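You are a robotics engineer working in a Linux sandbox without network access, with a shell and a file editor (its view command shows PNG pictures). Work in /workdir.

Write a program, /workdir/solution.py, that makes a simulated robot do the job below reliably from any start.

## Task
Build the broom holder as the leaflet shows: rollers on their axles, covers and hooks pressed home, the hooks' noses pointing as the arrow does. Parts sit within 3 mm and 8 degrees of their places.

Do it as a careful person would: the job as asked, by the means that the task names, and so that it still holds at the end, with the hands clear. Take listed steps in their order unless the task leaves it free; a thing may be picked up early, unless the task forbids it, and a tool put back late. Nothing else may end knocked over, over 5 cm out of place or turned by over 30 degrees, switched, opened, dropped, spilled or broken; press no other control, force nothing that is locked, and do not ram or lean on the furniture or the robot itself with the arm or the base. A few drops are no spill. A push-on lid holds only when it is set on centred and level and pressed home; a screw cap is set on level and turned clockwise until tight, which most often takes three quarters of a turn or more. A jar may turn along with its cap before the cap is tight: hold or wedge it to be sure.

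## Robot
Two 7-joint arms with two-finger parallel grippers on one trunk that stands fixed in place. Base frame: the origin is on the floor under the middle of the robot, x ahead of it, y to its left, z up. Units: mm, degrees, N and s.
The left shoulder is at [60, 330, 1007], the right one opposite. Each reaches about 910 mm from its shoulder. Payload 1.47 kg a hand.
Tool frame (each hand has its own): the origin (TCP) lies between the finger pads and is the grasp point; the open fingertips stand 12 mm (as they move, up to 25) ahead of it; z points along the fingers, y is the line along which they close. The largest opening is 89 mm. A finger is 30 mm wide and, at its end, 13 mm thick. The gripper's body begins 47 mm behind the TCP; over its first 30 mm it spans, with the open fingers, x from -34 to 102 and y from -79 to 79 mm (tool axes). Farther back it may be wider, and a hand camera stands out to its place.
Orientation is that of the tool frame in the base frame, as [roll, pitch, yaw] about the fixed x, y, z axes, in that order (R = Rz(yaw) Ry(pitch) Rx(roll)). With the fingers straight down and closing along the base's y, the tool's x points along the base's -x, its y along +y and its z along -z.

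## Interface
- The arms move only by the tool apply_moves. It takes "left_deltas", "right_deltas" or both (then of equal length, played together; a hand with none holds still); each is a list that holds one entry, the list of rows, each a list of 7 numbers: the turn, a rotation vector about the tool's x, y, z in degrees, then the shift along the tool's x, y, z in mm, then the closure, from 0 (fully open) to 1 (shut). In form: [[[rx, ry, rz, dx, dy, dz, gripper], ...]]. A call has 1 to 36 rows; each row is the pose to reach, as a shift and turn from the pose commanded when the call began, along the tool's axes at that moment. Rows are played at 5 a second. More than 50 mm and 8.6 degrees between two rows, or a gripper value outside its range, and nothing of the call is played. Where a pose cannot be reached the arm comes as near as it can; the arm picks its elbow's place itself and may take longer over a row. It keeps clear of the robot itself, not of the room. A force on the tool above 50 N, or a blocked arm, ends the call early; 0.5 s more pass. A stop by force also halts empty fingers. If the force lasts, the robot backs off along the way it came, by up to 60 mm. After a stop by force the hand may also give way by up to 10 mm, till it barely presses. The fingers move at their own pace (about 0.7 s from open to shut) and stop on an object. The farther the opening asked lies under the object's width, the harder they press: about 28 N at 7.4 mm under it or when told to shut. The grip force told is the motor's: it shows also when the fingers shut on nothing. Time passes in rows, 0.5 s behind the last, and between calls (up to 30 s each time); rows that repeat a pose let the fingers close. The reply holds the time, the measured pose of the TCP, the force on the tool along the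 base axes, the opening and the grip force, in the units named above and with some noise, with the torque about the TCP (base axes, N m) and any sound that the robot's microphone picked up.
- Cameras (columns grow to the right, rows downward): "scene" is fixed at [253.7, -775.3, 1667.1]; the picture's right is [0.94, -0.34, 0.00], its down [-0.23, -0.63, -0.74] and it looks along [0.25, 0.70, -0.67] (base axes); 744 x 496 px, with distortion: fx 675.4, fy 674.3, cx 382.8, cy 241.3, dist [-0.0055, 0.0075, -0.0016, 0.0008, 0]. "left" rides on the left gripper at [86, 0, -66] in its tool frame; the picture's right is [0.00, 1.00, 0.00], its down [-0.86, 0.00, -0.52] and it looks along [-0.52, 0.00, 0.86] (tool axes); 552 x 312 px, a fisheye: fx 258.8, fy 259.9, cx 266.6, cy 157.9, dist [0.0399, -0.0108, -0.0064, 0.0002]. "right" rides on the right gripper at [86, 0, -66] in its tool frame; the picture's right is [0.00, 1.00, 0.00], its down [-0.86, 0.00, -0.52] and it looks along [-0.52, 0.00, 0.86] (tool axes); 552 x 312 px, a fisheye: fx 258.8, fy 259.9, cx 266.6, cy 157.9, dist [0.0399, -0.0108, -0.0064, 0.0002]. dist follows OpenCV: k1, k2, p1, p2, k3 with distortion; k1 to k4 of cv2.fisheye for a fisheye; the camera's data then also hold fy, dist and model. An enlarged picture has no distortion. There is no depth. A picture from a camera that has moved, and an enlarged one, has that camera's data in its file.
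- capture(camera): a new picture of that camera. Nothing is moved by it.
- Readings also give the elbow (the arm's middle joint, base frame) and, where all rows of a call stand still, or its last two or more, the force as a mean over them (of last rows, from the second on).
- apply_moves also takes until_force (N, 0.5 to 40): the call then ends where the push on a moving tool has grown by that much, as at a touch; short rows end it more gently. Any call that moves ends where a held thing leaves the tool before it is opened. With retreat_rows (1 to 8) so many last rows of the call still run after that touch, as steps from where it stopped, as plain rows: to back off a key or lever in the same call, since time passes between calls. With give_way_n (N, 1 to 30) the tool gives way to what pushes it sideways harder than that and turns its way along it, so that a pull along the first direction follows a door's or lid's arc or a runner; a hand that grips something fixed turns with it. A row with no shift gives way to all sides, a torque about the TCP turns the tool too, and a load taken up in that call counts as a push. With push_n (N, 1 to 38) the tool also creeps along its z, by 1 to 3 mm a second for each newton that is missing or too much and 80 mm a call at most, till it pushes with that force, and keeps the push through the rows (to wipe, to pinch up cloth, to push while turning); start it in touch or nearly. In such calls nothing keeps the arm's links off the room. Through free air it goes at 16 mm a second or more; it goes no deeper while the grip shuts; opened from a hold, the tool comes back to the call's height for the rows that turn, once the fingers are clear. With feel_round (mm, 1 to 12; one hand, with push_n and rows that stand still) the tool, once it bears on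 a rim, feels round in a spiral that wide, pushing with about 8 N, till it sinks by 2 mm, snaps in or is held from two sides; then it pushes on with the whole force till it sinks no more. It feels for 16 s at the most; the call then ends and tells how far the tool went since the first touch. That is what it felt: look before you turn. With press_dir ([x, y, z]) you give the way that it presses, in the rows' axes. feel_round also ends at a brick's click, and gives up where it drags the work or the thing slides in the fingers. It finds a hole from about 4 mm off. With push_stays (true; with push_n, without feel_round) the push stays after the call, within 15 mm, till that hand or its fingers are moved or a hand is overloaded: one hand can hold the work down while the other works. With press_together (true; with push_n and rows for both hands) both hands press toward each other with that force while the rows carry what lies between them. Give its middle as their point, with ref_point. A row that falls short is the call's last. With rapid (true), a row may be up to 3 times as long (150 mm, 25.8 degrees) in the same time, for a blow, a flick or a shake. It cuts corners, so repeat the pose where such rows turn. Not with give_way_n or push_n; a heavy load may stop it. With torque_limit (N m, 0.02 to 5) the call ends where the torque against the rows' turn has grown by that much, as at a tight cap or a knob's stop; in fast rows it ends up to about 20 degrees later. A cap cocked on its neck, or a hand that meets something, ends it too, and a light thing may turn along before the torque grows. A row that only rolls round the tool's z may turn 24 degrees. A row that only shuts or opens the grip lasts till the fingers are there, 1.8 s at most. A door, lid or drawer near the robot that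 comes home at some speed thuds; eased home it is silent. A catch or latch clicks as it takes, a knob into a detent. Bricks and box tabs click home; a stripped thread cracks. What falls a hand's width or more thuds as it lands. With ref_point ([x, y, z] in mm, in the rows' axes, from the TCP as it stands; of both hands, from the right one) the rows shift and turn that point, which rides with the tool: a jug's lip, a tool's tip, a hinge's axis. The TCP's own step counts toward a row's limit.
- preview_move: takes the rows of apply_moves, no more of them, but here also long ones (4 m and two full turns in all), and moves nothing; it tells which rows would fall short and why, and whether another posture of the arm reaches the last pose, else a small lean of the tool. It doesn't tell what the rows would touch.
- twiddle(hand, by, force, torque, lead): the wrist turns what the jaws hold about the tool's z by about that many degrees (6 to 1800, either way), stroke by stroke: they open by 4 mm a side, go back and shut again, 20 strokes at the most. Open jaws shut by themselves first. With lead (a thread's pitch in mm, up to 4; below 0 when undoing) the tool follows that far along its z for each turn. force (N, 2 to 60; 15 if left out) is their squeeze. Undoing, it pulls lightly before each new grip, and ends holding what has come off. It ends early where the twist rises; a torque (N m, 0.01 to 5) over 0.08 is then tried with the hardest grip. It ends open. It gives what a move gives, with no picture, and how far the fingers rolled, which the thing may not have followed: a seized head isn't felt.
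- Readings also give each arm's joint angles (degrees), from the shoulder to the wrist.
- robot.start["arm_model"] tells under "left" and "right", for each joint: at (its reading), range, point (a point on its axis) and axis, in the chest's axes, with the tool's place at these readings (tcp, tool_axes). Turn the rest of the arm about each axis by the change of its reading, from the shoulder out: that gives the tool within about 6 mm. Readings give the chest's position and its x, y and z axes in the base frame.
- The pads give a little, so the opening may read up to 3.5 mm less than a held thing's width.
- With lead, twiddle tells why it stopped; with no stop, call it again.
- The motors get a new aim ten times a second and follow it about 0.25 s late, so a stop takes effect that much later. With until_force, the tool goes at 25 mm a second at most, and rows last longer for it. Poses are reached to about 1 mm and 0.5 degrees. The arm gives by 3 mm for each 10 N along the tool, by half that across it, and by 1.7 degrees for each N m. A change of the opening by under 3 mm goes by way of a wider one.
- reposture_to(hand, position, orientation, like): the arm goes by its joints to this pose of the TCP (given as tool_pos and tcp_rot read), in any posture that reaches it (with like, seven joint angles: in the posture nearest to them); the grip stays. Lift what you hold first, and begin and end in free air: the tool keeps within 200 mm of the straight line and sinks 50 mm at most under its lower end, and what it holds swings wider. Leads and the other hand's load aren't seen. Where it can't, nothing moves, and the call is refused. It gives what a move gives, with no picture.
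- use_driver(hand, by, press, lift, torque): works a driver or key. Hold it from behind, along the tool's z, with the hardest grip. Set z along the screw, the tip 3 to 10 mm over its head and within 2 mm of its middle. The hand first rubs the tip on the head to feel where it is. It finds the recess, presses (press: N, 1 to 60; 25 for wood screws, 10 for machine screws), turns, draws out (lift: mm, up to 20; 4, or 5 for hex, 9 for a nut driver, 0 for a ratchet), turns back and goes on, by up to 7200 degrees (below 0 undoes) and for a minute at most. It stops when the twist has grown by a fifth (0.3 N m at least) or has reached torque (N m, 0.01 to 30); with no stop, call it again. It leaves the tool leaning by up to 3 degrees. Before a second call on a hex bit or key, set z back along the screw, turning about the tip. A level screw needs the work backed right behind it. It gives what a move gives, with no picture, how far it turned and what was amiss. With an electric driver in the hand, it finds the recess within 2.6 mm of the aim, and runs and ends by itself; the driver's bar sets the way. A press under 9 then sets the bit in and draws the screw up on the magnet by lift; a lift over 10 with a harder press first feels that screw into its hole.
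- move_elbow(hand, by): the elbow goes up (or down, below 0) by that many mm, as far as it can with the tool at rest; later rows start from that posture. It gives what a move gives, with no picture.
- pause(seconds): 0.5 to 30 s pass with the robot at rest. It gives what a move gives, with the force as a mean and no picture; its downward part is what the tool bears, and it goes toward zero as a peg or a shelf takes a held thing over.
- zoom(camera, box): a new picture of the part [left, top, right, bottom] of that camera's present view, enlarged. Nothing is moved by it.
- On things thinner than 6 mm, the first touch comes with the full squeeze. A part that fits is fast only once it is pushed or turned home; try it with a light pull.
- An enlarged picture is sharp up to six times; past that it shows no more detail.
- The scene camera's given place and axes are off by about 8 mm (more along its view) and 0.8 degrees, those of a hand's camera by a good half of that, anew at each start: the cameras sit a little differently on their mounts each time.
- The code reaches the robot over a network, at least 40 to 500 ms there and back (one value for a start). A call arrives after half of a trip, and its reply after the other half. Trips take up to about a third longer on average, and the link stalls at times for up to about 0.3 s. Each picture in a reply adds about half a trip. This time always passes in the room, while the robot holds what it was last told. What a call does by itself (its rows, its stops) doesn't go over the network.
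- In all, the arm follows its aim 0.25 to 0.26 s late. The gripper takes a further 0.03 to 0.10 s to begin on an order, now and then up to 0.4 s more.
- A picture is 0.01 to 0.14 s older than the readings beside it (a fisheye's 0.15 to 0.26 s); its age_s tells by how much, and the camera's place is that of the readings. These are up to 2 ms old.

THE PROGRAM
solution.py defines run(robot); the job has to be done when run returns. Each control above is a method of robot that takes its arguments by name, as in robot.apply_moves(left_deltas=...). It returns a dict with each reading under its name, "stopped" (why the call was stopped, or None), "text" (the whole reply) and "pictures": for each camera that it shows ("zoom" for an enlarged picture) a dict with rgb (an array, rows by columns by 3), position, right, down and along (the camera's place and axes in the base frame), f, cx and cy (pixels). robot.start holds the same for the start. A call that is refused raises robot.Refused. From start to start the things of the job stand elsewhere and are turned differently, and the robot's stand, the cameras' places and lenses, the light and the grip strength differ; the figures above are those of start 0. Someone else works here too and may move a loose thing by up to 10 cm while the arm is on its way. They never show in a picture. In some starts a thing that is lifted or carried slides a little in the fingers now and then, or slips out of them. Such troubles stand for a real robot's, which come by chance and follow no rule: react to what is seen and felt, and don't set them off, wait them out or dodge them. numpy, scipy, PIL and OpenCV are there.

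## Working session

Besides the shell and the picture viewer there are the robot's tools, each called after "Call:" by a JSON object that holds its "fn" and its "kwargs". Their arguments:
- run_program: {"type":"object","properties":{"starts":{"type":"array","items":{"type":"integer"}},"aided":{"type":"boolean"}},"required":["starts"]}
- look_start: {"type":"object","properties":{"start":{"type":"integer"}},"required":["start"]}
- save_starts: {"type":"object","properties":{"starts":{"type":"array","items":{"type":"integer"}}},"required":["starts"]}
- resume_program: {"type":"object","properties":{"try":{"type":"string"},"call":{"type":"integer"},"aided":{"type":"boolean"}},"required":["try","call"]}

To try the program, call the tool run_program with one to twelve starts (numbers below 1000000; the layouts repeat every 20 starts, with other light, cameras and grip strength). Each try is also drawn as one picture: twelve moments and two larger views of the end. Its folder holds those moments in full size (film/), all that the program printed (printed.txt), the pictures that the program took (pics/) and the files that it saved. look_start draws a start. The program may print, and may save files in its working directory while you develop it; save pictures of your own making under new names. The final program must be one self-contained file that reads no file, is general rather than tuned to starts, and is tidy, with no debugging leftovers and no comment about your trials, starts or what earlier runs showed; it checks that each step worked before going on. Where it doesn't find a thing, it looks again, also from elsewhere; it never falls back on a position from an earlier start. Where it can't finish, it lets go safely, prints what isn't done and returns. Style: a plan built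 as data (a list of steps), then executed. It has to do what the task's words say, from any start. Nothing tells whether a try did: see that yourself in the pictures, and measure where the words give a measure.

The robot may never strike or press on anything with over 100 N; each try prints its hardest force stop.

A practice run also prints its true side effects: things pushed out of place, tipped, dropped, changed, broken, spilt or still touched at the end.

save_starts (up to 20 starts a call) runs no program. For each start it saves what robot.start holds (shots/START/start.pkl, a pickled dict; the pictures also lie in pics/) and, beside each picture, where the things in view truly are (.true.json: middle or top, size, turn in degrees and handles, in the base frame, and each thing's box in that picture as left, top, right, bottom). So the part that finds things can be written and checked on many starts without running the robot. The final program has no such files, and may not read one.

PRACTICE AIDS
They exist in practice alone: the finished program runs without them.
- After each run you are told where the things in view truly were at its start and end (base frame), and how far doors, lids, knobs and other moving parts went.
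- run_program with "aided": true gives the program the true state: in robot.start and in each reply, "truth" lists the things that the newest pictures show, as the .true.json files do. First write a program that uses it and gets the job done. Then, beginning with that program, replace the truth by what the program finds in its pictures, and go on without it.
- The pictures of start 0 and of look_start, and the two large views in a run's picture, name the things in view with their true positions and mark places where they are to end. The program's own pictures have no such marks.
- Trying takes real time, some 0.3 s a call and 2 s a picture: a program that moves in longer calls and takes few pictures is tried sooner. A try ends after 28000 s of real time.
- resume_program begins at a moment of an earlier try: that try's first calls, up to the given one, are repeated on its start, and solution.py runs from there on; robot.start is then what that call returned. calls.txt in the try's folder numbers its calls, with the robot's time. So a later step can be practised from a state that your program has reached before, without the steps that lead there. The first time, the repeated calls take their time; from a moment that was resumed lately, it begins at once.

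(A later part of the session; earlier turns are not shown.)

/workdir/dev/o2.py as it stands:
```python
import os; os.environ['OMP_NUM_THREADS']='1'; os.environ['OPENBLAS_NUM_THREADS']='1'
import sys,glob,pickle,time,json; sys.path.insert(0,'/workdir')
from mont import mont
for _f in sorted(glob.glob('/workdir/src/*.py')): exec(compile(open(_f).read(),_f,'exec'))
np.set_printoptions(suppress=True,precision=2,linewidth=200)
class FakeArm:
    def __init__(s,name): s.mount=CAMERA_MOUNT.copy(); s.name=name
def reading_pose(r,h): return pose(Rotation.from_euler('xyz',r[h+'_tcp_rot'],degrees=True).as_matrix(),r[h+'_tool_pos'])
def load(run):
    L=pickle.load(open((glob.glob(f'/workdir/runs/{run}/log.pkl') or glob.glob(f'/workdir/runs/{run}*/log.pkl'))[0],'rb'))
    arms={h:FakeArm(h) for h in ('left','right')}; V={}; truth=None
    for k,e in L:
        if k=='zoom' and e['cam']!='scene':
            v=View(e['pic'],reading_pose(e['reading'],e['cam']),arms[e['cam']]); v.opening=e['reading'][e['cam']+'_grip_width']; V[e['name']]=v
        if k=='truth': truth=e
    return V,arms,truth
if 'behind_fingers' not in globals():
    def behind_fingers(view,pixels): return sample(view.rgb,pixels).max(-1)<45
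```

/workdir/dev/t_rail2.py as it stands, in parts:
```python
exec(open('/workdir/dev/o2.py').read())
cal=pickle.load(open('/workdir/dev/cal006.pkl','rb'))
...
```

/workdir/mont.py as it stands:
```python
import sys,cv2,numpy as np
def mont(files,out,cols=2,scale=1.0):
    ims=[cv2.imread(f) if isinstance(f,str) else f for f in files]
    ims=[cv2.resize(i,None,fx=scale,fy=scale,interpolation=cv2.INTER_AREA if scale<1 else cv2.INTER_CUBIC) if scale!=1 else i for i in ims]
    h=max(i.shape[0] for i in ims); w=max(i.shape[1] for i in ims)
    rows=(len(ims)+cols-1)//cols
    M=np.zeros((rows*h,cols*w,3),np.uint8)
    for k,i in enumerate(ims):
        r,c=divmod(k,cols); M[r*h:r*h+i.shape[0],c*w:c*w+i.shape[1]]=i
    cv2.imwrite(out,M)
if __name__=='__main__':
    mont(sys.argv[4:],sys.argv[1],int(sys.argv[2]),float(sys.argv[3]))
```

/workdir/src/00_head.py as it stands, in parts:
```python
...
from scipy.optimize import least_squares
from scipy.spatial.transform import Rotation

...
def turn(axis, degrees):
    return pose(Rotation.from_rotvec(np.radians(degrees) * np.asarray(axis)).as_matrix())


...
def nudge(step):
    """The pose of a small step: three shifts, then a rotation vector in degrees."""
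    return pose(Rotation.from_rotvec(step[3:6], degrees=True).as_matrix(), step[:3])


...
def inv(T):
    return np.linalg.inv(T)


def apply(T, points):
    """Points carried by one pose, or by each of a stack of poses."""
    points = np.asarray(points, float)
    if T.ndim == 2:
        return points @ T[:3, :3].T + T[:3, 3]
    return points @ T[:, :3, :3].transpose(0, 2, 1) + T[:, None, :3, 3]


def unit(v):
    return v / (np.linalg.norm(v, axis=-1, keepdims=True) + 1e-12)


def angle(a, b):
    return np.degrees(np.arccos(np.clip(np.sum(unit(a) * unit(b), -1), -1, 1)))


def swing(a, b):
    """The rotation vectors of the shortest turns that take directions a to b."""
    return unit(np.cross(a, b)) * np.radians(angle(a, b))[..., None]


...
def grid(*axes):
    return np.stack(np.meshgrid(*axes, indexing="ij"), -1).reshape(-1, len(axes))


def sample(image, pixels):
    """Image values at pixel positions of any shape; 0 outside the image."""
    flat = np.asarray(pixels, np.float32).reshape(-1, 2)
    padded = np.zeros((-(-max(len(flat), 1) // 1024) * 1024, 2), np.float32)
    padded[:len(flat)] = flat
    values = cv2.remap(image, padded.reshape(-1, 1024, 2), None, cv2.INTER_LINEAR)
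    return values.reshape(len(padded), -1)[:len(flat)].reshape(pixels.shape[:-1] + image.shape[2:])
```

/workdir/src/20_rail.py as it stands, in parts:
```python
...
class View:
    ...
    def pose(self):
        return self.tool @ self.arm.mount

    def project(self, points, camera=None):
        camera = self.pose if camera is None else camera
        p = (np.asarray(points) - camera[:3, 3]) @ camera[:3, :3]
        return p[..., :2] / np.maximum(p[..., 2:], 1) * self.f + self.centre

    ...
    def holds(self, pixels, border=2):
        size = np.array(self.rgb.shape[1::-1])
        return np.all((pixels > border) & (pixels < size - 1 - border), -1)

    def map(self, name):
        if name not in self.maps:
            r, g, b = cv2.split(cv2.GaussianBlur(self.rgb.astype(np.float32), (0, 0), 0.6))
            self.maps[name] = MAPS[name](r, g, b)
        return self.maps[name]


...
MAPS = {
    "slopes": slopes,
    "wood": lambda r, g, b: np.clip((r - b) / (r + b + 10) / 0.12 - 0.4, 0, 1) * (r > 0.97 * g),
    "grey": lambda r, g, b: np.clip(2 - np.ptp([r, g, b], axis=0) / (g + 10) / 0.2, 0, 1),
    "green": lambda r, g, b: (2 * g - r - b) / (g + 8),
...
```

View /tmp/a.png

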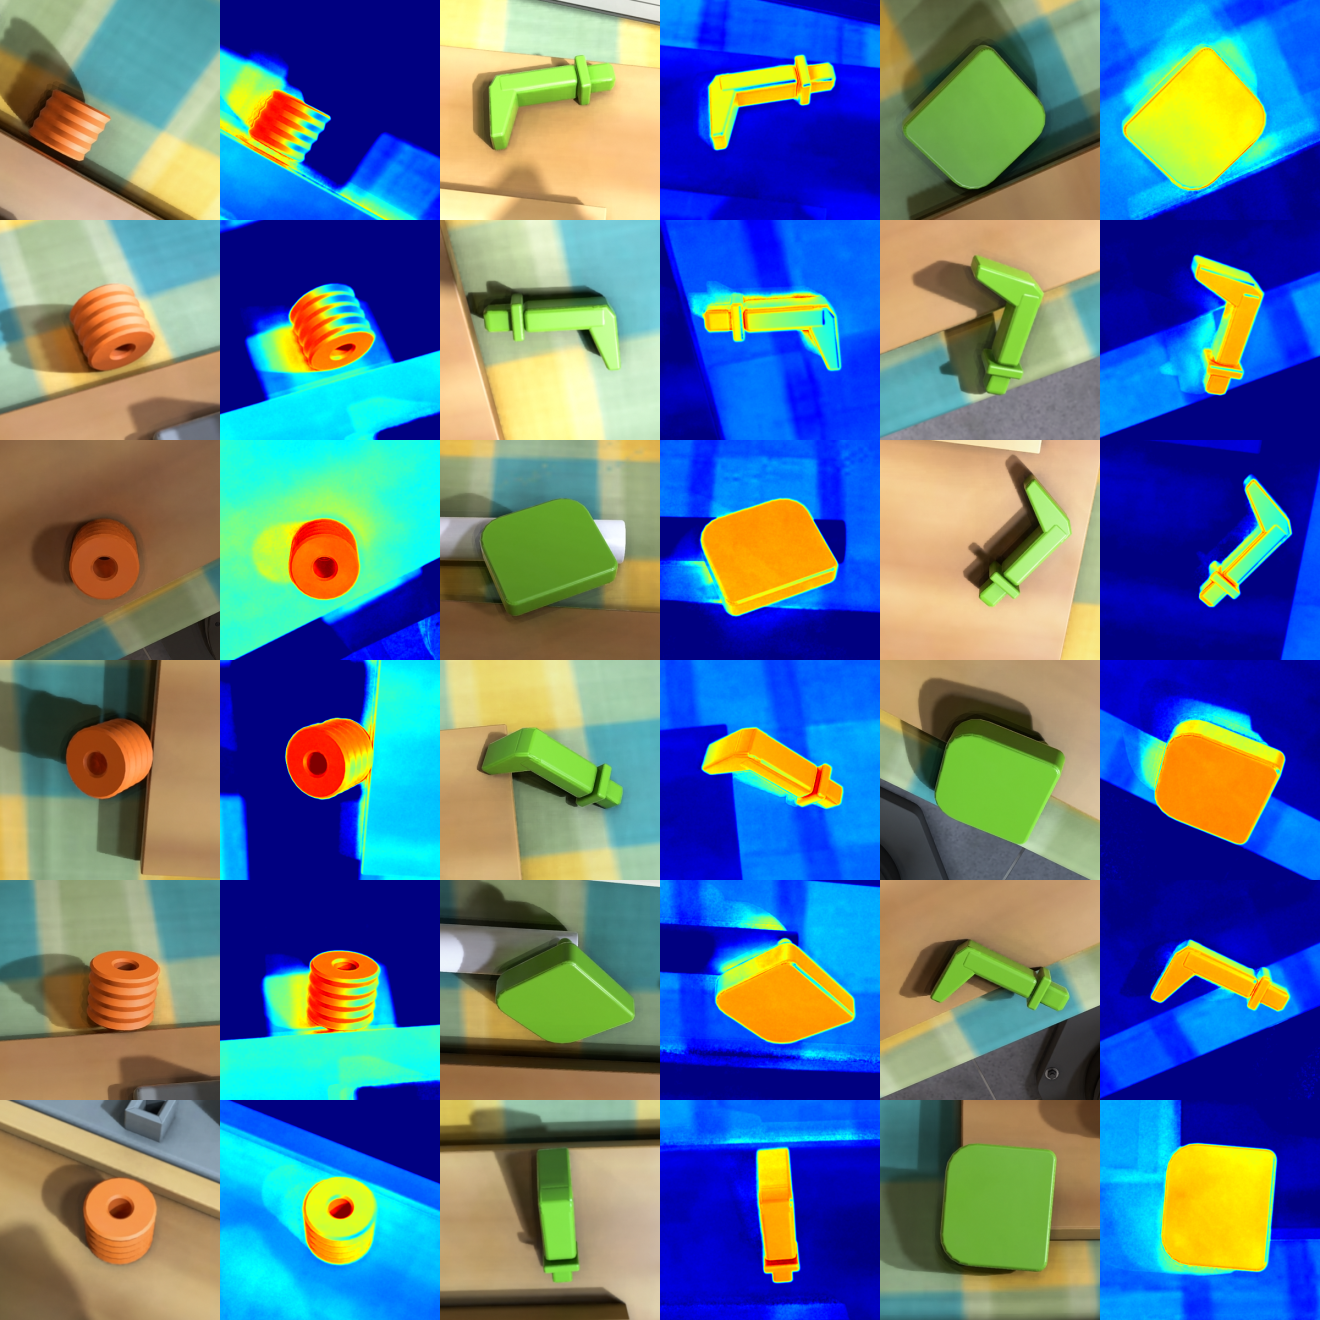

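```bash
cd /workdir; cat > src/10_shapes.py <<'EOF'


# ---------------------------------------------------------------- the parts

def prism(corners, low, high, bevel):
    """Vertices of a convex polygon drawn out along z, with bevelled ends."""
    corners = np.asarray(corners, float)
    before = unit(corners - np.roll(corners, 1, 0))
    after = np.roll(before, -1, 0)
    inward = (before + after)[:, ::-1] * [-1, 1] / (1 + np.sum(before * after, 1, keepdims=True))
    return np.vstack([np.c_[corners + inset * inward, np.full(len(corners), z)] for inset, z in
                      ((bevel, low), (0, low + bevel), (0, high - bevel), (bevel, high))])


def arc(x, y, radius, first, last, count):
    a = np.radians(np.linspace(first, last, count))
    return np.c_[x + radius * np.cos(a), y + radius * np.sin(a)]


def disc(x, y, radius, count=16):
    return arc(x, y, radius, 0, 360 - 360 / count, count)


def oblong(x, y, bevel):
    a, b = x - bevel, y - bevel
    return [(x, b), (a, y), (-a, y), (-x, b), (-x, -b), (-a, -y), (a, -y), (x, -b)]


def roller_pieces(radius=12.3, height=22.0, bevel=0.9):
    return [prism(disc(0, 0, radius, 32), 0, height, bevel)]


def cover_pieces(half=23.0, back=7.0, front=34.0, thick=10.0, small=4.0, large=12.0, bevel=0.6, peg=9.0, r=3.0):
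    plate = np.vstack([arc(half - large, front - large, large, 0, 90, 7),
                       arc(large - half, front - large, large, 90, 180, 7),
                       arc(small - half, small - back, small, 180, 270, 4),
                       arc(half - small, small - back, small, 270, 360, 4)])
    return [prism(plate, 0, thick, bevel)] + [prism(disc(x, 0, r, 10), -peg, 1, 0.9) for x in (-14, 14)]


def hook_pieces(peg=4.0, foot=9.5, collar=7.0, neck=13.0, deep=4.0, wide=5.0, under=36.0, tip=24.0, low=45.0,
                high=49.0, top=45.0, heel=42.0, thick=5.0):
    nose = [(-deep, under), (deep, under), (tip, low), (tip, high), (0, top), (-deep, heel)]
    return [prism(oblong(peg, peg, 0.5), 0, foot + 2, 1.2),
            prism(oblong(collar, collar, 0.5), foot, neck, 0.5),
            prism(oblong(deep, wide, 0.5), neck - 1, heel, 0.3),
            apply(turn(X, 90), prism(nose, -thick, thick, 0.5))]


def sphere_directions(count):
    z, a = 1 - (2 * np.arange(count) + 1) / count, np.arange(count) * np.pi * (3 - 5 ** 0.5)
    return np.c_[np.sqrt(1 - z * z) * np.cos(a), np.sqrt(1 - z * z) * np.sin(a), z]


def outline(pieces, project, spacing):
    """Points of the part on its outline in a picture, and the outward normals there."""
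    rings = []
    for piece in pieces:
        pixels = project(piece)
        order = cv2.convexHull(pixels.astype(np.float32), returnPoints=False)[:, 0]
        sides = np.roll(pixels[order], -1, 0) - pixels[order]
        rings.append((piece[order], pixels[order], sides, unit(sides[:, ::-1] * [1, -1])))
    points, normals = [], []
    for ring in rings:
        corners, pixels, sides, outward = ring
        lengths = np.linalg.norm(sides, axis=1) + 1e-9
        ends = np.cumsum(lengths)
        at = np.arange(spacing / 2, ends[-1], spacing)
        i = np.searchsorted(ends, at)
        u = (1 - (ends[i] - at) / lengths[i])[:, None]
        beside = pixels[i] + u * sides[i] + 0.3 * spacing * outward[i]
        free = np.ones(len(i), bool)
        for other in rings:
            if other is not ring:
                free &= (beside @ other[3].T - np.sum(other[1] * other[3], 1)).max(1) > 0
        points.append((corners[i] + u * (np.roll(corners, -1, 0)[i] - corners[i]))[free])
        normals.append(outward[i][free])
    return np.vstack(points), np.vstack(normals)


class Shape:
    """A part as convex pieces, in the frame that it has on the rail."""
    DIRECTIONS = sphere_directions(400)

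    def __init__(self, name, colour, pieces, round_=False):
        self.name, self.colour, self.pieces, self.round = name, colour, pieces, round_
        self.vertices = np.vstack(pieces)
        self.middle = (self.vertices.min(0) + self.vertices.max(0)) / 2
        self.size = np.linalg.norm(self.vertices - self.middle, axis=1).max()
        self.faces = [ConvexHull(piece).equations for piece in pieces]
        low, high = self.vertices.min(0), self.vertices.max(0)
        cells = grid(*[np.linspace(a + 0.1, b - 0.1, int((b - a) / 1.2)) for a, b in zip(low, high)])
        depth = self.distance(cells)
        self.skin = cells[(depth < 0) & (depth > -1.3)]
        rings = [self.ring(d) for d in self.DIRECTIONS]
        self.rings, self.ring_normals = np.array([r[0] for r in rings]), np.array([r[1] for r in rings])
        self.ring_lengths = np.array([r[2] for r in rings])
        axes = Rotation.from_rotvec(swing(Z, sphere_directions(120)))
        spins = [0] if round_ else np.arange(0, 360, 20)
        self.attitudes = np.vstack([(axes * Rotation.from_euler("z", s, True)).as_matrix() for s in spins])

    def distance(self, points):
        """Roughly how far outside the part the points lie (below 0 inside)."""
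        return np.min([(points @ f[:, :3].T + f[:, 3]).max(-1) for f in self.faces], axis=0)

    def ring(self, direction, count=40):
        """The outline as seen from afar along a direction."""
        axes = Rotation.from_rotvec(swing(Z, direction)).as_matrix()[:, :2]
        points, normals = outline(self.pieces, lambda p: p @ axes, 1.0)
        pick = np.linspace(0, len(points) - 1, count).astype(int)
        return points[pick], normals[pick] @ axes.T, len(points)


ROLLER = Shape("roller", "orange", roller_pieces(), round_=True)
COVER = Shape("cover", "green", cover_pieces())
HOOK = Shape("hook", "green", hook_pieces())
EOF
sed -i 's/^from scipy.spatial.transform import Rotation/from scipy.spatial import ConvexHull\nfrom scipy.spatial.transform import Rotation/' src/00_head.py
cat > src/25_parts.py <<'EOF'


# ---------------------------------------------------------------- finding parts

Fit = namedtuple("Fit", "shape pose support miss")


def soft_mask(view, colour, centre):
    """How surely each pixel shows a part of that colour, judged against the surroundings of centre."""
    tint, scale = view.map(colour), view.scale(centre)
    around = sample(tint, view.project(centre) + scale * grid(*[np.arange(-40, 41, 2.0)] * 2))
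    peak = np.percentile(around, 97)
    level = np.clip((peak + max(np.median(around), 0.2)) / 2, *{"green": (0.5, 0.75), "orange": (0.6, 1.05)}[colour])
    return np.clip((tint - level) / 0.3 + 0.5, 0, 1)


def contrast(shape, rotations, middles, views, masks, gap):
    """For each pose, how much more of the part's colour lies just inside its outline than outside."""
    total = np.zeros(middles.shape[:2])
    for view, mask in zip(views, masks):
        camera = view.pose
        entry = np.argmax((unit(middles[:, 0] - camera[:3, 3])[:, None] @ rotations)[:, 0] @ shape.DIRECTIONS.T, 1)
        ring = (shape.rings[entry] - shape.middle) @ rotations.transpose(0, 2, 1) + middles[:, :1]
        normals = shape.ring_normals[entry] @ rotations.transpose(0, 2, 1)
        pixels = view.project(middles)
        offsets = (pixels - pixels[:, :1])[:, :, None].astype(np.float32)
        inner, outer = (sample(mask, view.project(ring + side * gap * normals).astype(np.float32)[:, None] + offsets)
                        for side in (-1, 1))
        total += (inner - 0.8 * outer - 0.2).mean(2) * shape.ring_lengths[entry, None] ** 0.5
    return total / len(views)


def guesses(shape, views, masks, centre, ground, spread):
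    """The few most promising poses of a part that rests near centre."""
    blurred = [cv2.GaussianBlur(m, (0, 0), 1.5 * v.scale(centre)) for v, m in zip(views, masks)]
    rotations = shape.attitudes
    below = -((shape.vertices - shape.middle) @ rotations[:, 2].T).min(0)
    offsets = grid(*[np.arange(-spread, spread + 1, 5.0)] * 2, [0])
    middles = np.r_[centre[:2], ground] + offsets + below[:, None, None] * Z
    scores = contrast(shape, rotations, middles, views, blurred, 2.5)
    top = np.argsort(-scores.max(1))[:40]
    rotations, middles = rotations[top], middles[top, scores[top].argmax(1)]
    rng = np.random.default_rng(0)
    sharp = [cv2.GaussianBlur(m, (0, 0), 0.6 * v.scale(centre)) for v, m in zip(views, masks)]
    for k, size in enumerate(0.84 ** np.arange(14)):
        steps = rng.normal(size=(len(rotations), 30, 6)) * size * [2.5, 2.5, 4, 0.15, 0.15, 0.15]
        steps[:, 0] = 0
        trials = Rotation.from_rotvec(steps[..., 3:].reshape(-1, 3)).as_matrix() @ np.repeat(rotations, 30, 0)
        places = (middles[:, None] + steps[..., :3]).reshape(-1, 1, 3)
        scores = contrast(shape, trials, places, views, blurred if k < 6 else sharp, 2.5 if k < 6 else 1.2)
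        scores = scores.reshape(-1, 30)
        rank = np.argsort(-scores.max(1))[:max(12, 40 - 4 * k)]
        best = (scores.argmax(1) + 30 * np.arange(len(scores)))[rank]
        rotations, middles = trials[best], places[best, 0]
    poses = []
    for R, middle in zip(rotations, middles):
        T = pose(R, middle - R @ shape.middle)
        if all(apart(shape, T, other) > 5 for other in poses):
            poses.append(T)
    return poses[:3]


def apart(shape, A, B):
    """The farthest that a point of the part moves from pose A to pose B."""
    if shape.round:
        tilt = angle(A[:3, 2], B[:3, 2])
        return np.linalg.norm(apply(A, shape.middle) - apply(B, shape.middle)) + min(tilt, 180 - tilt) / 4
    return np.linalg.norm(apply(A, shape.vertices) - apply(B, shape.vertices), axis=1).max()


def find_edges(shape, T, view, reach):
    """Outline points, their normals, the edge found along each normal, and its strength."""
    scale = view.scale(apply(T, shape.middle))
    points, normals = outline(shape.pieces, lambda p: view.project(apply(T, p)), 1.5 * scale)
    pixels = view.project(apply(T, points))
    keep = view.holds(pixels, 4) & ~behind_fingers(view, pixels, apply(T, points))
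    points, normals, pixels = points[keep], normals[keep], pixels[keep]
    pitch = max(0.5, 0.12 * scale)
    side, half = max(3, int(1.2 * scale / pitch)), max(3, int(reach * scale / pitch))
    at = np.arange(-half - side, half + side + 1) * pitch
    lines = pixels[:, None] + at[:, None] * normals[:, None]
    sums = np.cumsum(np.clip(sample(view.map(shape.colour), lines), 0.1, 1.3), 1)
    inner, outer = (sums[:, side:-side] - sums[:, :-2 * side]) / side, (sums[:, 2 * side:] - sums[:, side:-side]) / side
    colours = np.sqrt(sample(view.map("colours"), lines))
    sharp = np.linalg.norm(colours[:, side + 2:len(at) - side + 2] - colours[:, side - 2:-side - 2], axis=2)
    strength = np.clip(inner - outer, 0, 0.6) * np.clip((inner - 0.3) / 0.3, 0, 1) * np.sqrt(sharp)
    at = at[side:-side]
    ranked = strength * np.exp(-0.3 * (at / at[-1]) ** 2)
    weights = np.maximum(ranked - 0.8 * ranked.max(1, keepdims=True), 0) + 1e-9
    weights *= np.abs(np.arange(len(at)) - ranked.argmax(1)[:, None]) < 4
    offset = weights @ at / weights.sum(1)
    return points, normals, pixels + offset[:, None] * normals, np.minimum(strength.max(1) / 0.2, 1), offset / scale


def refine(shape, T, views, slack=(30, 30, 30, 40, 40, 40), frame=None, reaches=(4, 3, 2, 1.2, 1.2)):
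    """Fits the part's outline to the pictures' edges; slack is how far it may stray along frame's axes."""
    frame = pose(place=apply(T, shape.middle)) if frame is None else frame
    local, x = inv(frame) @ T, np.zeros(6)
    for reach in reaches:
        found = [find_edges(shape, frame @ nudge(x) @ local, view, reach) for view in views]
        cameras = [view.pose for view in views]
        scales = [view.scale(apply(T, shape.middle)) for view in views]
        strength = np.concatenate([f[3] for f in found])

        def misses(step):
            P = frame @ nudge(step) @ local
            return np.concatenate([np.sum((v.project(apply(P, f[0]), c) - f[2]) * f[1], 1) / s
                                   for v, c, s, f in zip(views, cameras, scales, found)])

        miss = misses(x)
        J = np.array([misses(x + 0.01 * d) - miss for d in np.eye(6)]).T / 0.01
        step, stiffness = np.zeros(6), np.diag(1 / np.square(slack))
        for _ in range(4):
            w = strength ** 2 / (1 + ((miss + J @ step) / (0.25 * reach)) ** 2) / 0.6 ** 2
            step = -np.linalg.solve(J.T * w @ J + stiffness, J.T @ (w * miss) + stiffness @ x)
        x = x + step
    miss = np.abs(misses(x))
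    if len(miss) < 20:
        return Fit(shape, T, 0.0, 9.9)
    return Fit(shape, frame @ nudge(x) @ local, np.mean(strength * np.exp(-(miss / 0.8) ** 2)),
               np.sum(strength * miss) / (strength.sum() + 1e-6))
EOF
python3 - <<'EOF'
s=open('/workdir/src/20_rail.py').read()
s=s.replace('''    "slopes": slopes,
''','''    "slopes": slopes,
    "colours": lambda r, g, b: cv2.merge([r, g, b]),
''')
open('/workdir/src/20_rail.py','w').write(s)
s=open('/workdir/dev/o2.py').read()
s=s.replace("def behind_fingers(view,pixels): return sample(view.rgb,pixels).max(-1)<45","def behind_fingers(view,pixels,points=None): return sample(view.rgb,pixels).max(-1)<(45 if points is None else 0)")
s+='''
def draw(view,fits,r=40,size=260,centre=None):
    c3=apply(fits[0].pose,fits[0].shape.middle) if centre is None else centre; c=view.project(c3); k=size/2/(r*view.scale(c3))
    M=np.array([[k,0,size/2-k*c[0]],[0,k,size/2-k*c[1]]]); im=cv2.warpAffine(view.rgb[...,::-1],M,(size,size))
    for f in fits:
        P,_=outline(f.shape.pieces,lambda p:view.project(apply(f.pose,p)),1.5*view.scale(c3))
        for q in view.project(apply(f.pose,P))@M[:,:2].T+M[:,2]: cv2.circle(im,tuple(int(a) for a in np.round(q*8)),6,(255,0,255),-1,cv2.LINE_AA,3)
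    return im
'''
open('/workdir/dev/o2.py','w').write(s)
EOF
cat > dev/t_parts.py <<'EOF'
t0=__import__('time').time(); exec(open('/workdir/dev/o2.py').read()); print('load',time.time()-t0)
cal=pickle.load(open('/workdir/dev/cal006.pkl','rb')); out=[]; ims=[]
for s in [int(a) for a in sys.argv[1:]]:
    V,arms,truth=load(f'006_start{s}')
    for h in arms: arms[h].mount=cal[s,h][1]
    for shape in (ROLLER,COVER,HOOK):
        for i,t in enumerate([t for t in truth if shape.name==t['name'].split()[-1]]):
            ks=[k for k in V if k.startswith(f'{shape.name}{i}_')]; vs=[V[k] for k in ks]
            if not vs or np.linalg.norm(vs[0].project(t['centre'])-276)>60:
                ks=[k for k in V if k[:4] in('roll','cove','hook') and np.linalg.norm(V[k].project(t['centre'])-276)<60]; vs=[V[k] for k in ks]
            if not vs: continue
            t0=time.time(); c=np.array(t['centre'])+[3,-4,0]
            masks=[soft_mask(v,shape.colour,c) for v in vs]
            G=guesses(shape,vs,masks,c,756,10); t1=time.time()-t0
            fits=sorted([refine(shape,T,vs) for T in G],key=lambda f:-f.support); f=fits[0]
            print(s,shape.name,len(vs),[round(float(x.support),2) for x in fits],round(f.miss,2),apply(f.pose,shape.middle)-t['centre'],'tilt',round(float(angle(f.pose[:3,2],Z))),t['tilt'],round(t1,1),round(time.time()-t0,1))
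            out.append((s,shape.name,ks,f.pose,f.support,t)); ims+=[draw(vs[0],[f],size=190),draw(vs[-1],[f],size=190)]
pickle.dump(out,open('/tmp/fits.pkl','wb')); mont(ims[:56],'/tmp/a.png',8)
EOF
python3 dev/t_parts.py 0 7 9 2
```

```text
load 2.6783876419067383
0 roller 2 [0.7, 0.68, 0.55] 0.42 [ 0.94 -0.4   2.99] tilt 166 0 0.2 0.3
0 roller 3 [0.64, 0.52] 0.4 [0.09 0.22 2.66] tilt 166 0 0.4 0.5
0 cover 3 [0.89, 0.88] 0.18 [-0.67 -0.5  -0.86] tilt 11 12 0.9 1.0
0 cover 2 [0.9, 0.88, 0.87] 0.2 [ 2.1  -0.71  9.45] tilt 167 17 0.5 0.6
0 hook 2 [0.77, 0.76, 0.64] 0.32 [-1.42 -1.99  0.07] tilt 91 92 0.5 0.6
0 hook 3 [0.65] 0.43 [-0.07  0.98 -0.05] tilt 92 92 0.8 0.8
0 hook 3 [0.71, 0.62, 0.62] 0.36 [-1.46 -0.4  -0.03] tilt 90 92 0.8 0.9
7 roller 3 [0.63, 0.59, 0.56] 0.5 [ 1.37 -0.12  4.67] tilt 13 0 0.3 0.4
7 roller 2 [0.71, 0.66, 0.23] 0.39 [-3.64 -0.28  6.83] tilt 88 90 0.2 0.3
7 cover 2 [0.79, 0.79, 0.78] 0.27 [ 1.35 -4.53  8.06] tilt 153 17 0.5 0.6
7 cover 2 [0.91, 0.9, 0.9] 0.19 [ 1.65 -2.03  8.71] tilt 165 17 0.5 0.6
7 hook 2 [0.69, 0.69, 0.66] 0.38 [-0.81 -1.71  1.99] tilt 94 92 0.5 0.6
7 hook 3 [0.73, 0.72] 0.37 [-1.88  0.21 -0.24] tilt 91 92 0.9 1.0
7 hook 3 [0.69, 0.59] 0.42 [-1.49  0.85  0.08] tilt 91 92 0.9 1.0
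9 roller 3 [0.64, 0.58, 0.52] 0.42 [ 0.87 -0.57  2.84] tilt 165 0 0.3 0.4
9 roller 3 [0.44] 0.72 [ 0.2  -0.11  2.42] tilt 136 29 0.4 0.4
9 cover 3 [0.95, 0.95, 0.92] 0.14 [ 3.28 -1.29  8.59] tilt 163 17 0.8 1.0
9 cover 3 [0.85, 0.84, 0.84] 0.27 [ 0.04 -0.37 -0.46] tilt 29 27 1.1 1.3
9 hook 3 [0.72] 0.37 [0.15 0.92 0.55] tilt 92 92 0.8 0.9
9 hook 2 [0.59, 0.56, 0.52] 0.53 [-0.01  1.29 -0.45] tilt 53 53 0.7 0.8
9 hook 3 [0.69, 0.69] 0.37 [-1.83  1.16 -0.16] tilt 89 90 0.9 1.1
2 roller 3 [0.66, 0.59, 0.53] 0.41 [ 0.73 -0.17  2.68] tilt 166 0 0.4 0.5
2 roller 3 [0.46] 0.75 [-0.9   0.09  4.07] tilt 136 32 0.4 0.4
2 cover 2 [0.96, 0.96, 0.96] 0.12 [-0.64  2.08  8.43] tilt 168 12 0.6 0.7
2 cover 3 [0.89, 0.88] 0.19 [-5.68 -0.39  7.64] tilt 144 34 1.0 1.1
2 hook 3 [0.72] 0.37 [-0.29  1.32 -0.24] tilt 90 91 1.2 1.3
2 hook 3 [0.71, 0.68] 0.38 [-1.32 -0.51  0.08] tilt 91 92 1.1 1.3
2 hook 3 [0.68] 0.39 [0.04 2.03 1.18] tilt 92 92 1.2 1.3
```

View /tmp/a.png

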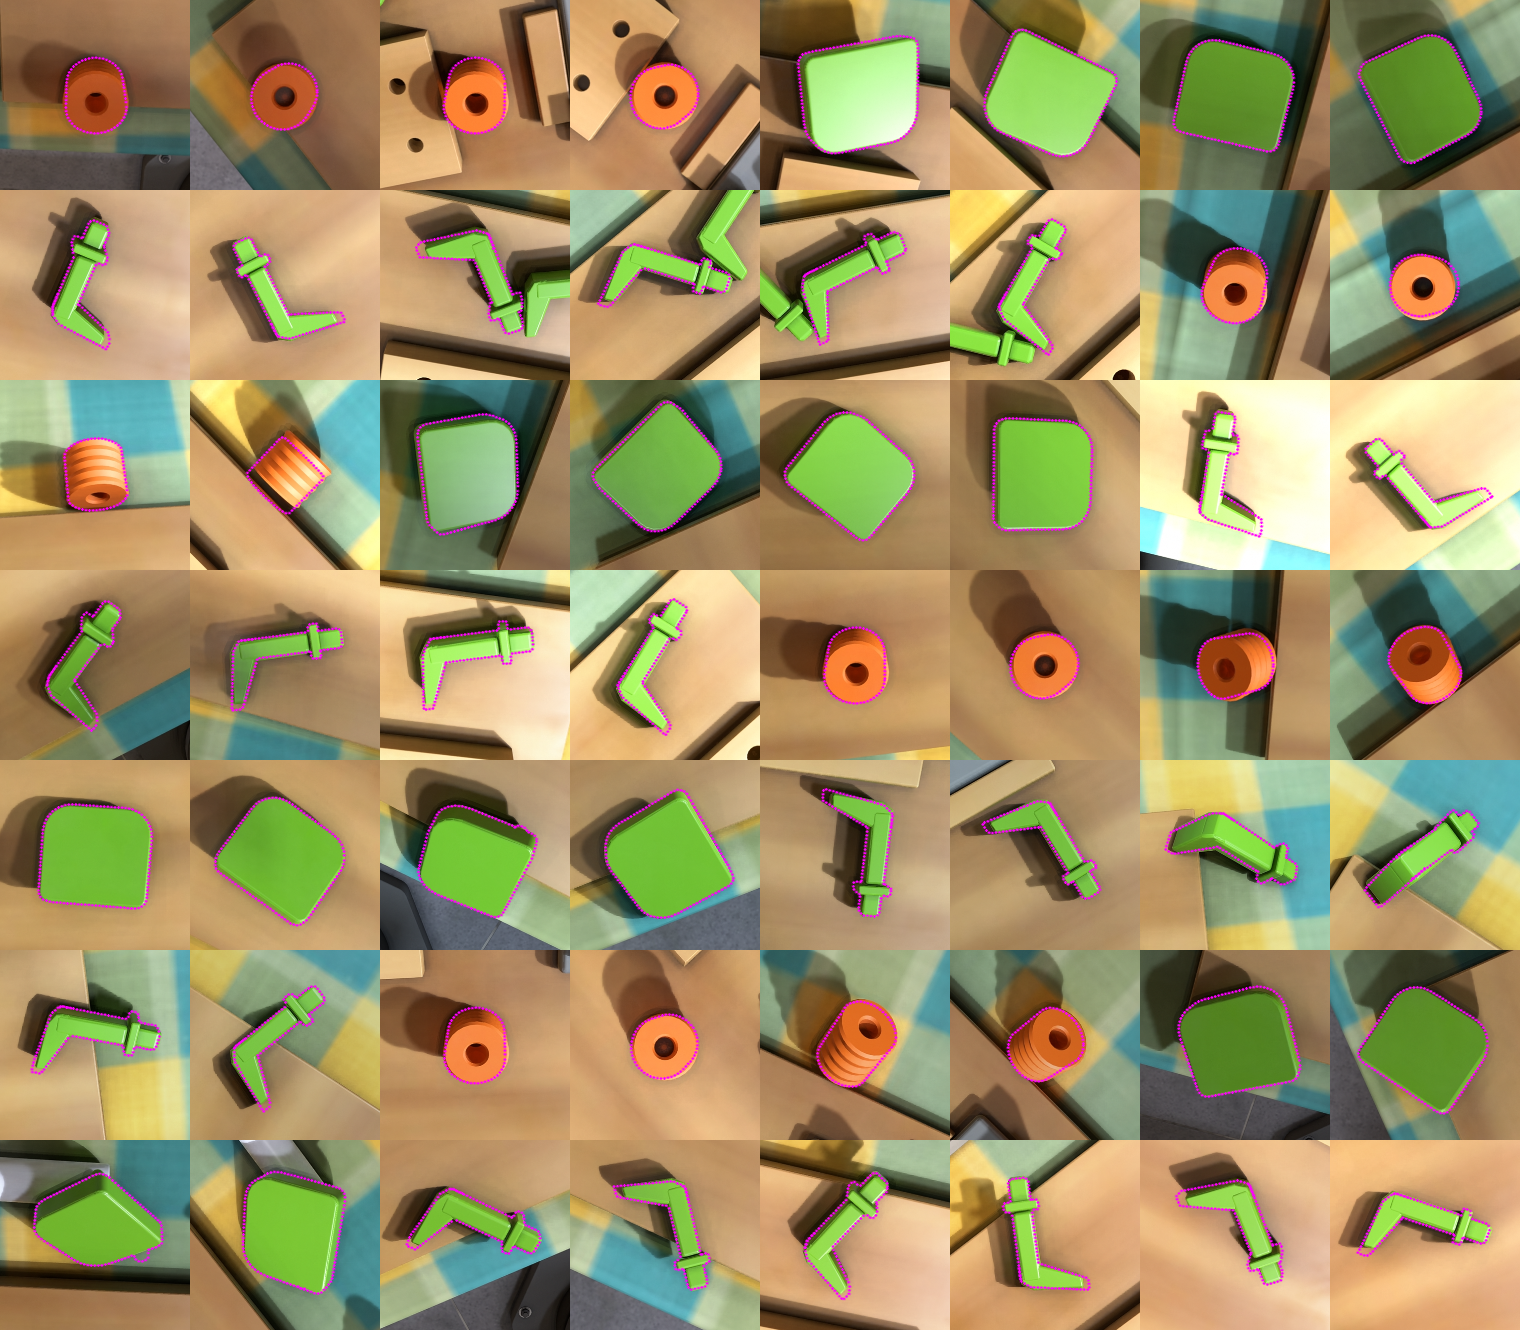

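```bash
cd /workdir; ls; ls dev src runs; wc -l src/*.py dev/*.py; cat src/00_head.py src/10_shapes.py
```

```text
dev
mont.py
pics
runs
shots
solution.py
src
start0
dev:
ba1.py
ba2.py
ba3.py
base.py
cal006.pkl
e1.py
e2.py
e3.py
kin.py
o2.py
off.py
t_parts.py
t_rail.py
t_rail2.py

runs:
002_start1
003_start1
004_start0
004_start16
004_start4
005_start10
006_start0
006_start12
006_start13
006_start15
006_start17
006_start18
006_start2
006_start3
006_start6
006_start7
006_start8
006_start9

src:
00_head.py
10_shapes.py
20_rail.py
25_parts.py
   92 src/00_head.py
  116 src/10_shapes.py
  176 src/20_rail.py
  121 src/25_parts.py
   63 dev/ba1.py
   40 dev/ba2.py
   30 dev/ba3.py
   54 dev/base.py
   21 dev/e1.py
   27 dev/e2.py
   38 dev/e3.py
   91 dev/kin.py
   26 dev/o2.py
   10 dev/off.py
   18 dev/t_parts.py
   17 dev/t_rail.py
   23 dev/t_rail2.py
  963 total
"""Builds the broom holder: two rollers, two covers and three hooks on the rail.

The hand cameras find the rail and calibrate themselves on it. Each part is then
located by fitting its outline, picked with a grasp that also suits its seat (set
down and taken anew where no such grasp exists), measured in the fingers, put in,
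pressed home and checked. Lengths are in mm, poses are 4 x 4 matrices.
"""
import itertools
from collections import namedtuple

import cv2
import numpy as np
from scipy.optimize import least_squares
from scipy.spatial import ConvexHull
from scipy.spatial.transform import Rotation

cv2.setNumThreads(1)


# ---------------------------------------------------------------- geometry

X, Y, Z = np.eye(3)


def pose(rotation=np.eye(3), place=(0, 0, 0)):
    T = np.eye(4)
    T[:3, :3], T[:3, 3] = rotation, place
    return T


def shift(x=0.0, y=0.0, z=0.0):
    return pose(place=(x, y, z))


def turn(axis, degrees):
    return pose(Rotation.from_rotvec(np.radians(degrees) * np.asarray(axis)).as_matrix())


def moved(T, by):
    return pose(T[:3, :3], T[:3, 3] + by)


def nudge(step):
    """The pose of a small step: three shifts, then a rotation vector in degrees."""
    return pose(Rotation.from_rotvec(step[3:6], degrees=True).as_matrix(), step[:3])


def step_of(T):
    return np.r_[T[:3, 3], Rotation.from_matrix(T[:3, :3]).as_rotvec(degrees=True)]


def inv(T):
    return np.linalg.inv(T)


def apply(T, points):
    """Points carried by one pose, or by each of a stack of poses."""
    points = np.asarray(points, float)
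    if T.ndim == 2:
        return points @ T[:3, :3].T + T[:3, 3]
    return points @ T[:, :3, :3].transpose(0, 2, 1) + T[:, None, :3, 3]


def unit(v):
    return v / (np.linalg.norm(v, axis=-1, keepdims=True) + 1e-12)


def angle(a, b):
    return np.degrees(np.arccos(np.clip(np.sum(unit(a) * unit(b), -1), -1, 1)))


def swing(a, b):
    """The rotation vectors of the shortest turns that take directions a to b."""
    return unit(np.cross(a, b)) * np.radians(angle(a, b))[..., None]


def leaning(yaw, lean):
    """A tool that points down with its camera toward yaw, the camera's side raised by lean."""
    return turn(Z, yaw) @ turn(X, 180) @ turn(Y, lean)


def grid(*axes):
    return np.stack(np.meshgrid(*axes, indexing="ij"), -1).reshape(-1, len(axes))


def sample(image, pixels):
    """Image values at pixel positions of any shape; 0 outside the image."""
    flat = np.asarray(pixels, np.float32).reshape(-1, 2)
    padded = np.zeros((-(-max(len(flat), 1) // 1024) * 1024, 2), np.float32)
    padded[:len(flat)] = flat
    values = cv2.remap(image, padded.reshape(-1, 1024, 2), None, cv2.INTER_LINEAR)
    return values.reshape(len(padded), -1)[:len(flat)].reshape(pixels.shape[:-1] + image.shape[2:])


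# ---------------------------------------------------------------- the parts

def prism(corners, low, high, bevel):
    """Vertices of a convex polygon drawn out along z, with bevelled ends."""
    corners = np.asarray(corners, float)
    before = unit(corners - np.roll(corners, 1, 0))
    after = np.roll(before, -1, 0)
    inward = (before + after)[:, ::-1] * [-1, 1] / (1 + np.sum(before * after, 1, keepdims=True))
    return np.vstack([np.c_[corners + inset * inward, np.full(len(corners), z)] for inset, z in
                      ((bevel, low), (0, low + bevel), (0, high - bevel), (bevel, high))])


def arc(x, y, radius, first, last, count):
    a = np.radians(np.linspace(first, last, count))
    return np.c_[x + radius * np.cos(a), y + radius * np.sin(a)]


def disc(x, y, radius, count=16):
    return arc(x, y, radius, 0, 360 - 360 / count, count)


def oblong(x, y, bevel):
    a, b = x - bevel, y - bevel
    return [(x, b), (a, y), (-a, y), (-x, b), (-x, -b), (-a, -y), (a, -y), (x, -b)]


def roller_pieces(radius=12.3, height=22.0, bevel=0.9):
    return [prism(disc(0, 0, radius, 32), 0, height, bevel)]


def cover_pieces(half=23.0, back=7.0, front=34.0, thick=10.0, small=4.0, large=12.0, bevel=0.6, peg=9.0, r=3.0):
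    plate = np.vstack([arc(half - large, front - large, large, 0, 90, 7),
                       arc(large - half, front - large, large, 90, 180, 7),
                       arc(small - half, small - back, small, 180, 270, 4),
                       arc(half - small, small - back, small, 270, 360, 4)])
    return [prism(plate, 0, thick, bevel)] + [prism(disc(x, 0, r, 10), -peg, 1, 0.9) for x in (-14, 14)]


def hook_pieces(peg=4.0, foot=9.5, collar=7.0, neck=13.0, deep=4.0, wide=5.0, under=36.0, tip=24.0, low=45.0,
                high=49.0, top=45.0, heel=42.0, thick=5.0):
    nose = [(-deep, under), (deep, under), (tip, low), (tip, high), (0, top), (-deep, heel)]
    return [prism(oblong(peg, peg, 0.5), 0, foot + 2, 1.2),
            prism(oblong(collar, collar, 0.5), foot, neck, 0.5),
            prism(oblong(deep, wide, 0.5), neck - 1, heel, 0.3),
            apply(turn(X, 90), prism(nose, -thick, thick, 0.5))]


def sphere_directions(count):
    z, a = 1 - (2 * np.arange(count) + 1) / count, np.arange(count) * np.pi * (3 - 5 ** 0.5)
    return np.c_[np.sqrt(1 - z * z) * np.cos(a), np.sqrt(1 - z * z) * np.sin(a), z]


def outline(pieces, project, spacing):
    """Points of the part on its outline in a picture, and the outward normals there."""
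    rings = []
    for piece in pieces:
        pixels = project(piece)
        order = cv2.convexHull(pixels.astype(np.float32), returnPoints=False)[:, 0]
        sides = np.roll(pixels[order], -1, 0) - pixels[order]
        rings.append((piece[order], pixels[order], sides, unit(sides[:, ::-1] * [1, -1])))
    points, normals = [], []
    for ring in rings:
        corners, pixels, sides, outward = ring
        lengths = np.linalg.norm(sides, axis=1) + 1e-9
        ends = np.cumsum(lengths)
        at = np.arange(spacing / 2, ends[-1], spacing)
        i = np.searchsorted(ends, at)
        u = (1 - (ends[i] - at) / lengths[i])[:, None]
        beside = pixels[i] + u * sides[i] + 0.3 * spacing * outward[i]
        free = np.ones(len(i), bool)
        for other in rings:
            if other is not ring:
                free &= (beside @ other[3].T - np.sum(other[1] * other[3], 1)).max(1) > 0
        points.append((corners[i] + u * (np.roll(corners, -1, 0)[i] - corners[i]))[free])
        normals.append(outward[i][free])
    return np.vstack(points), np.vstack(normals)


class Shape:
    """A part as convex pieces, in the frame that it has on the rail."""
    DIRECTIONS = sphere_directions(400)

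    def __init__(self, name, colour, pieces, round_=False):
        self.name, self.colour, self.pieces, self.round = name, colour, pieces, round_
        self.vertices = np.vstack(pieces)
        self.middle = (self.vertices.min(0) + self.vertices.max(0)) / 2
        self.size = np.linalg.norm(self.vertices - self.middle, axis=1).max()
        self.faces = [ConvexHull(piece).equations for piece in pieces]
        low, high = self.vertices.min(0), self.vertices.max(0)
        cells = grid(*[np.linspace(a + 0.1, b - 0.1, int((b - a) / 1.2)) for a, b in zip(low, high)])
        depth = self.distance(cells)
        self.skin = cells[(depth < 0) & (depth > -1.3)]
        rings = [self.ring(d) for d in self.DIRECTIONS]
        self.rings, self.ring_normals = np.array([r[0] for r in rings]), np.array([r[1] for r in rings])
        self.ring_lengths = np.array([r[2] for r in rings])
        axes = Rotation.from_rotvec(swing(Z, sphere_directions(120)))
        spins = [0] if round_ else np.arange(0, 360, 20)
        self.attitudes = np.vstack([(axes * Rotation.from_euler("z", s, True)).as_matrix() for s in spins])

    def distance(self, points):
        """Roughly how far outside the part the points lie (below 0 inside)."""
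        return np.min([(points @ f[:, :3].T + f[:, 3]).max(-1) for f in self.faces], axis=0)

    def ring(self, direction, count=40):
        """The outline as seen from afar along a direction."""
        axes = Rotation.from_rotvec(swing(Z, direction)).as_matrix()[:, :2]
        points, normals = outline(self.pieces, lambda p: p @ axes, 1.0)
        pick = np.linspace(0, len(points) - 1, count).astype(int)
        return points[pick], normals[pick] @ axes.T, len(points)


ROLLER = Shape("roller", "orange", roller_pieces(), round_=True)
COVER = Shape("cover", "green", cover_pieces())
HOOK = Shape("hook", "green", hook_pieces())
```

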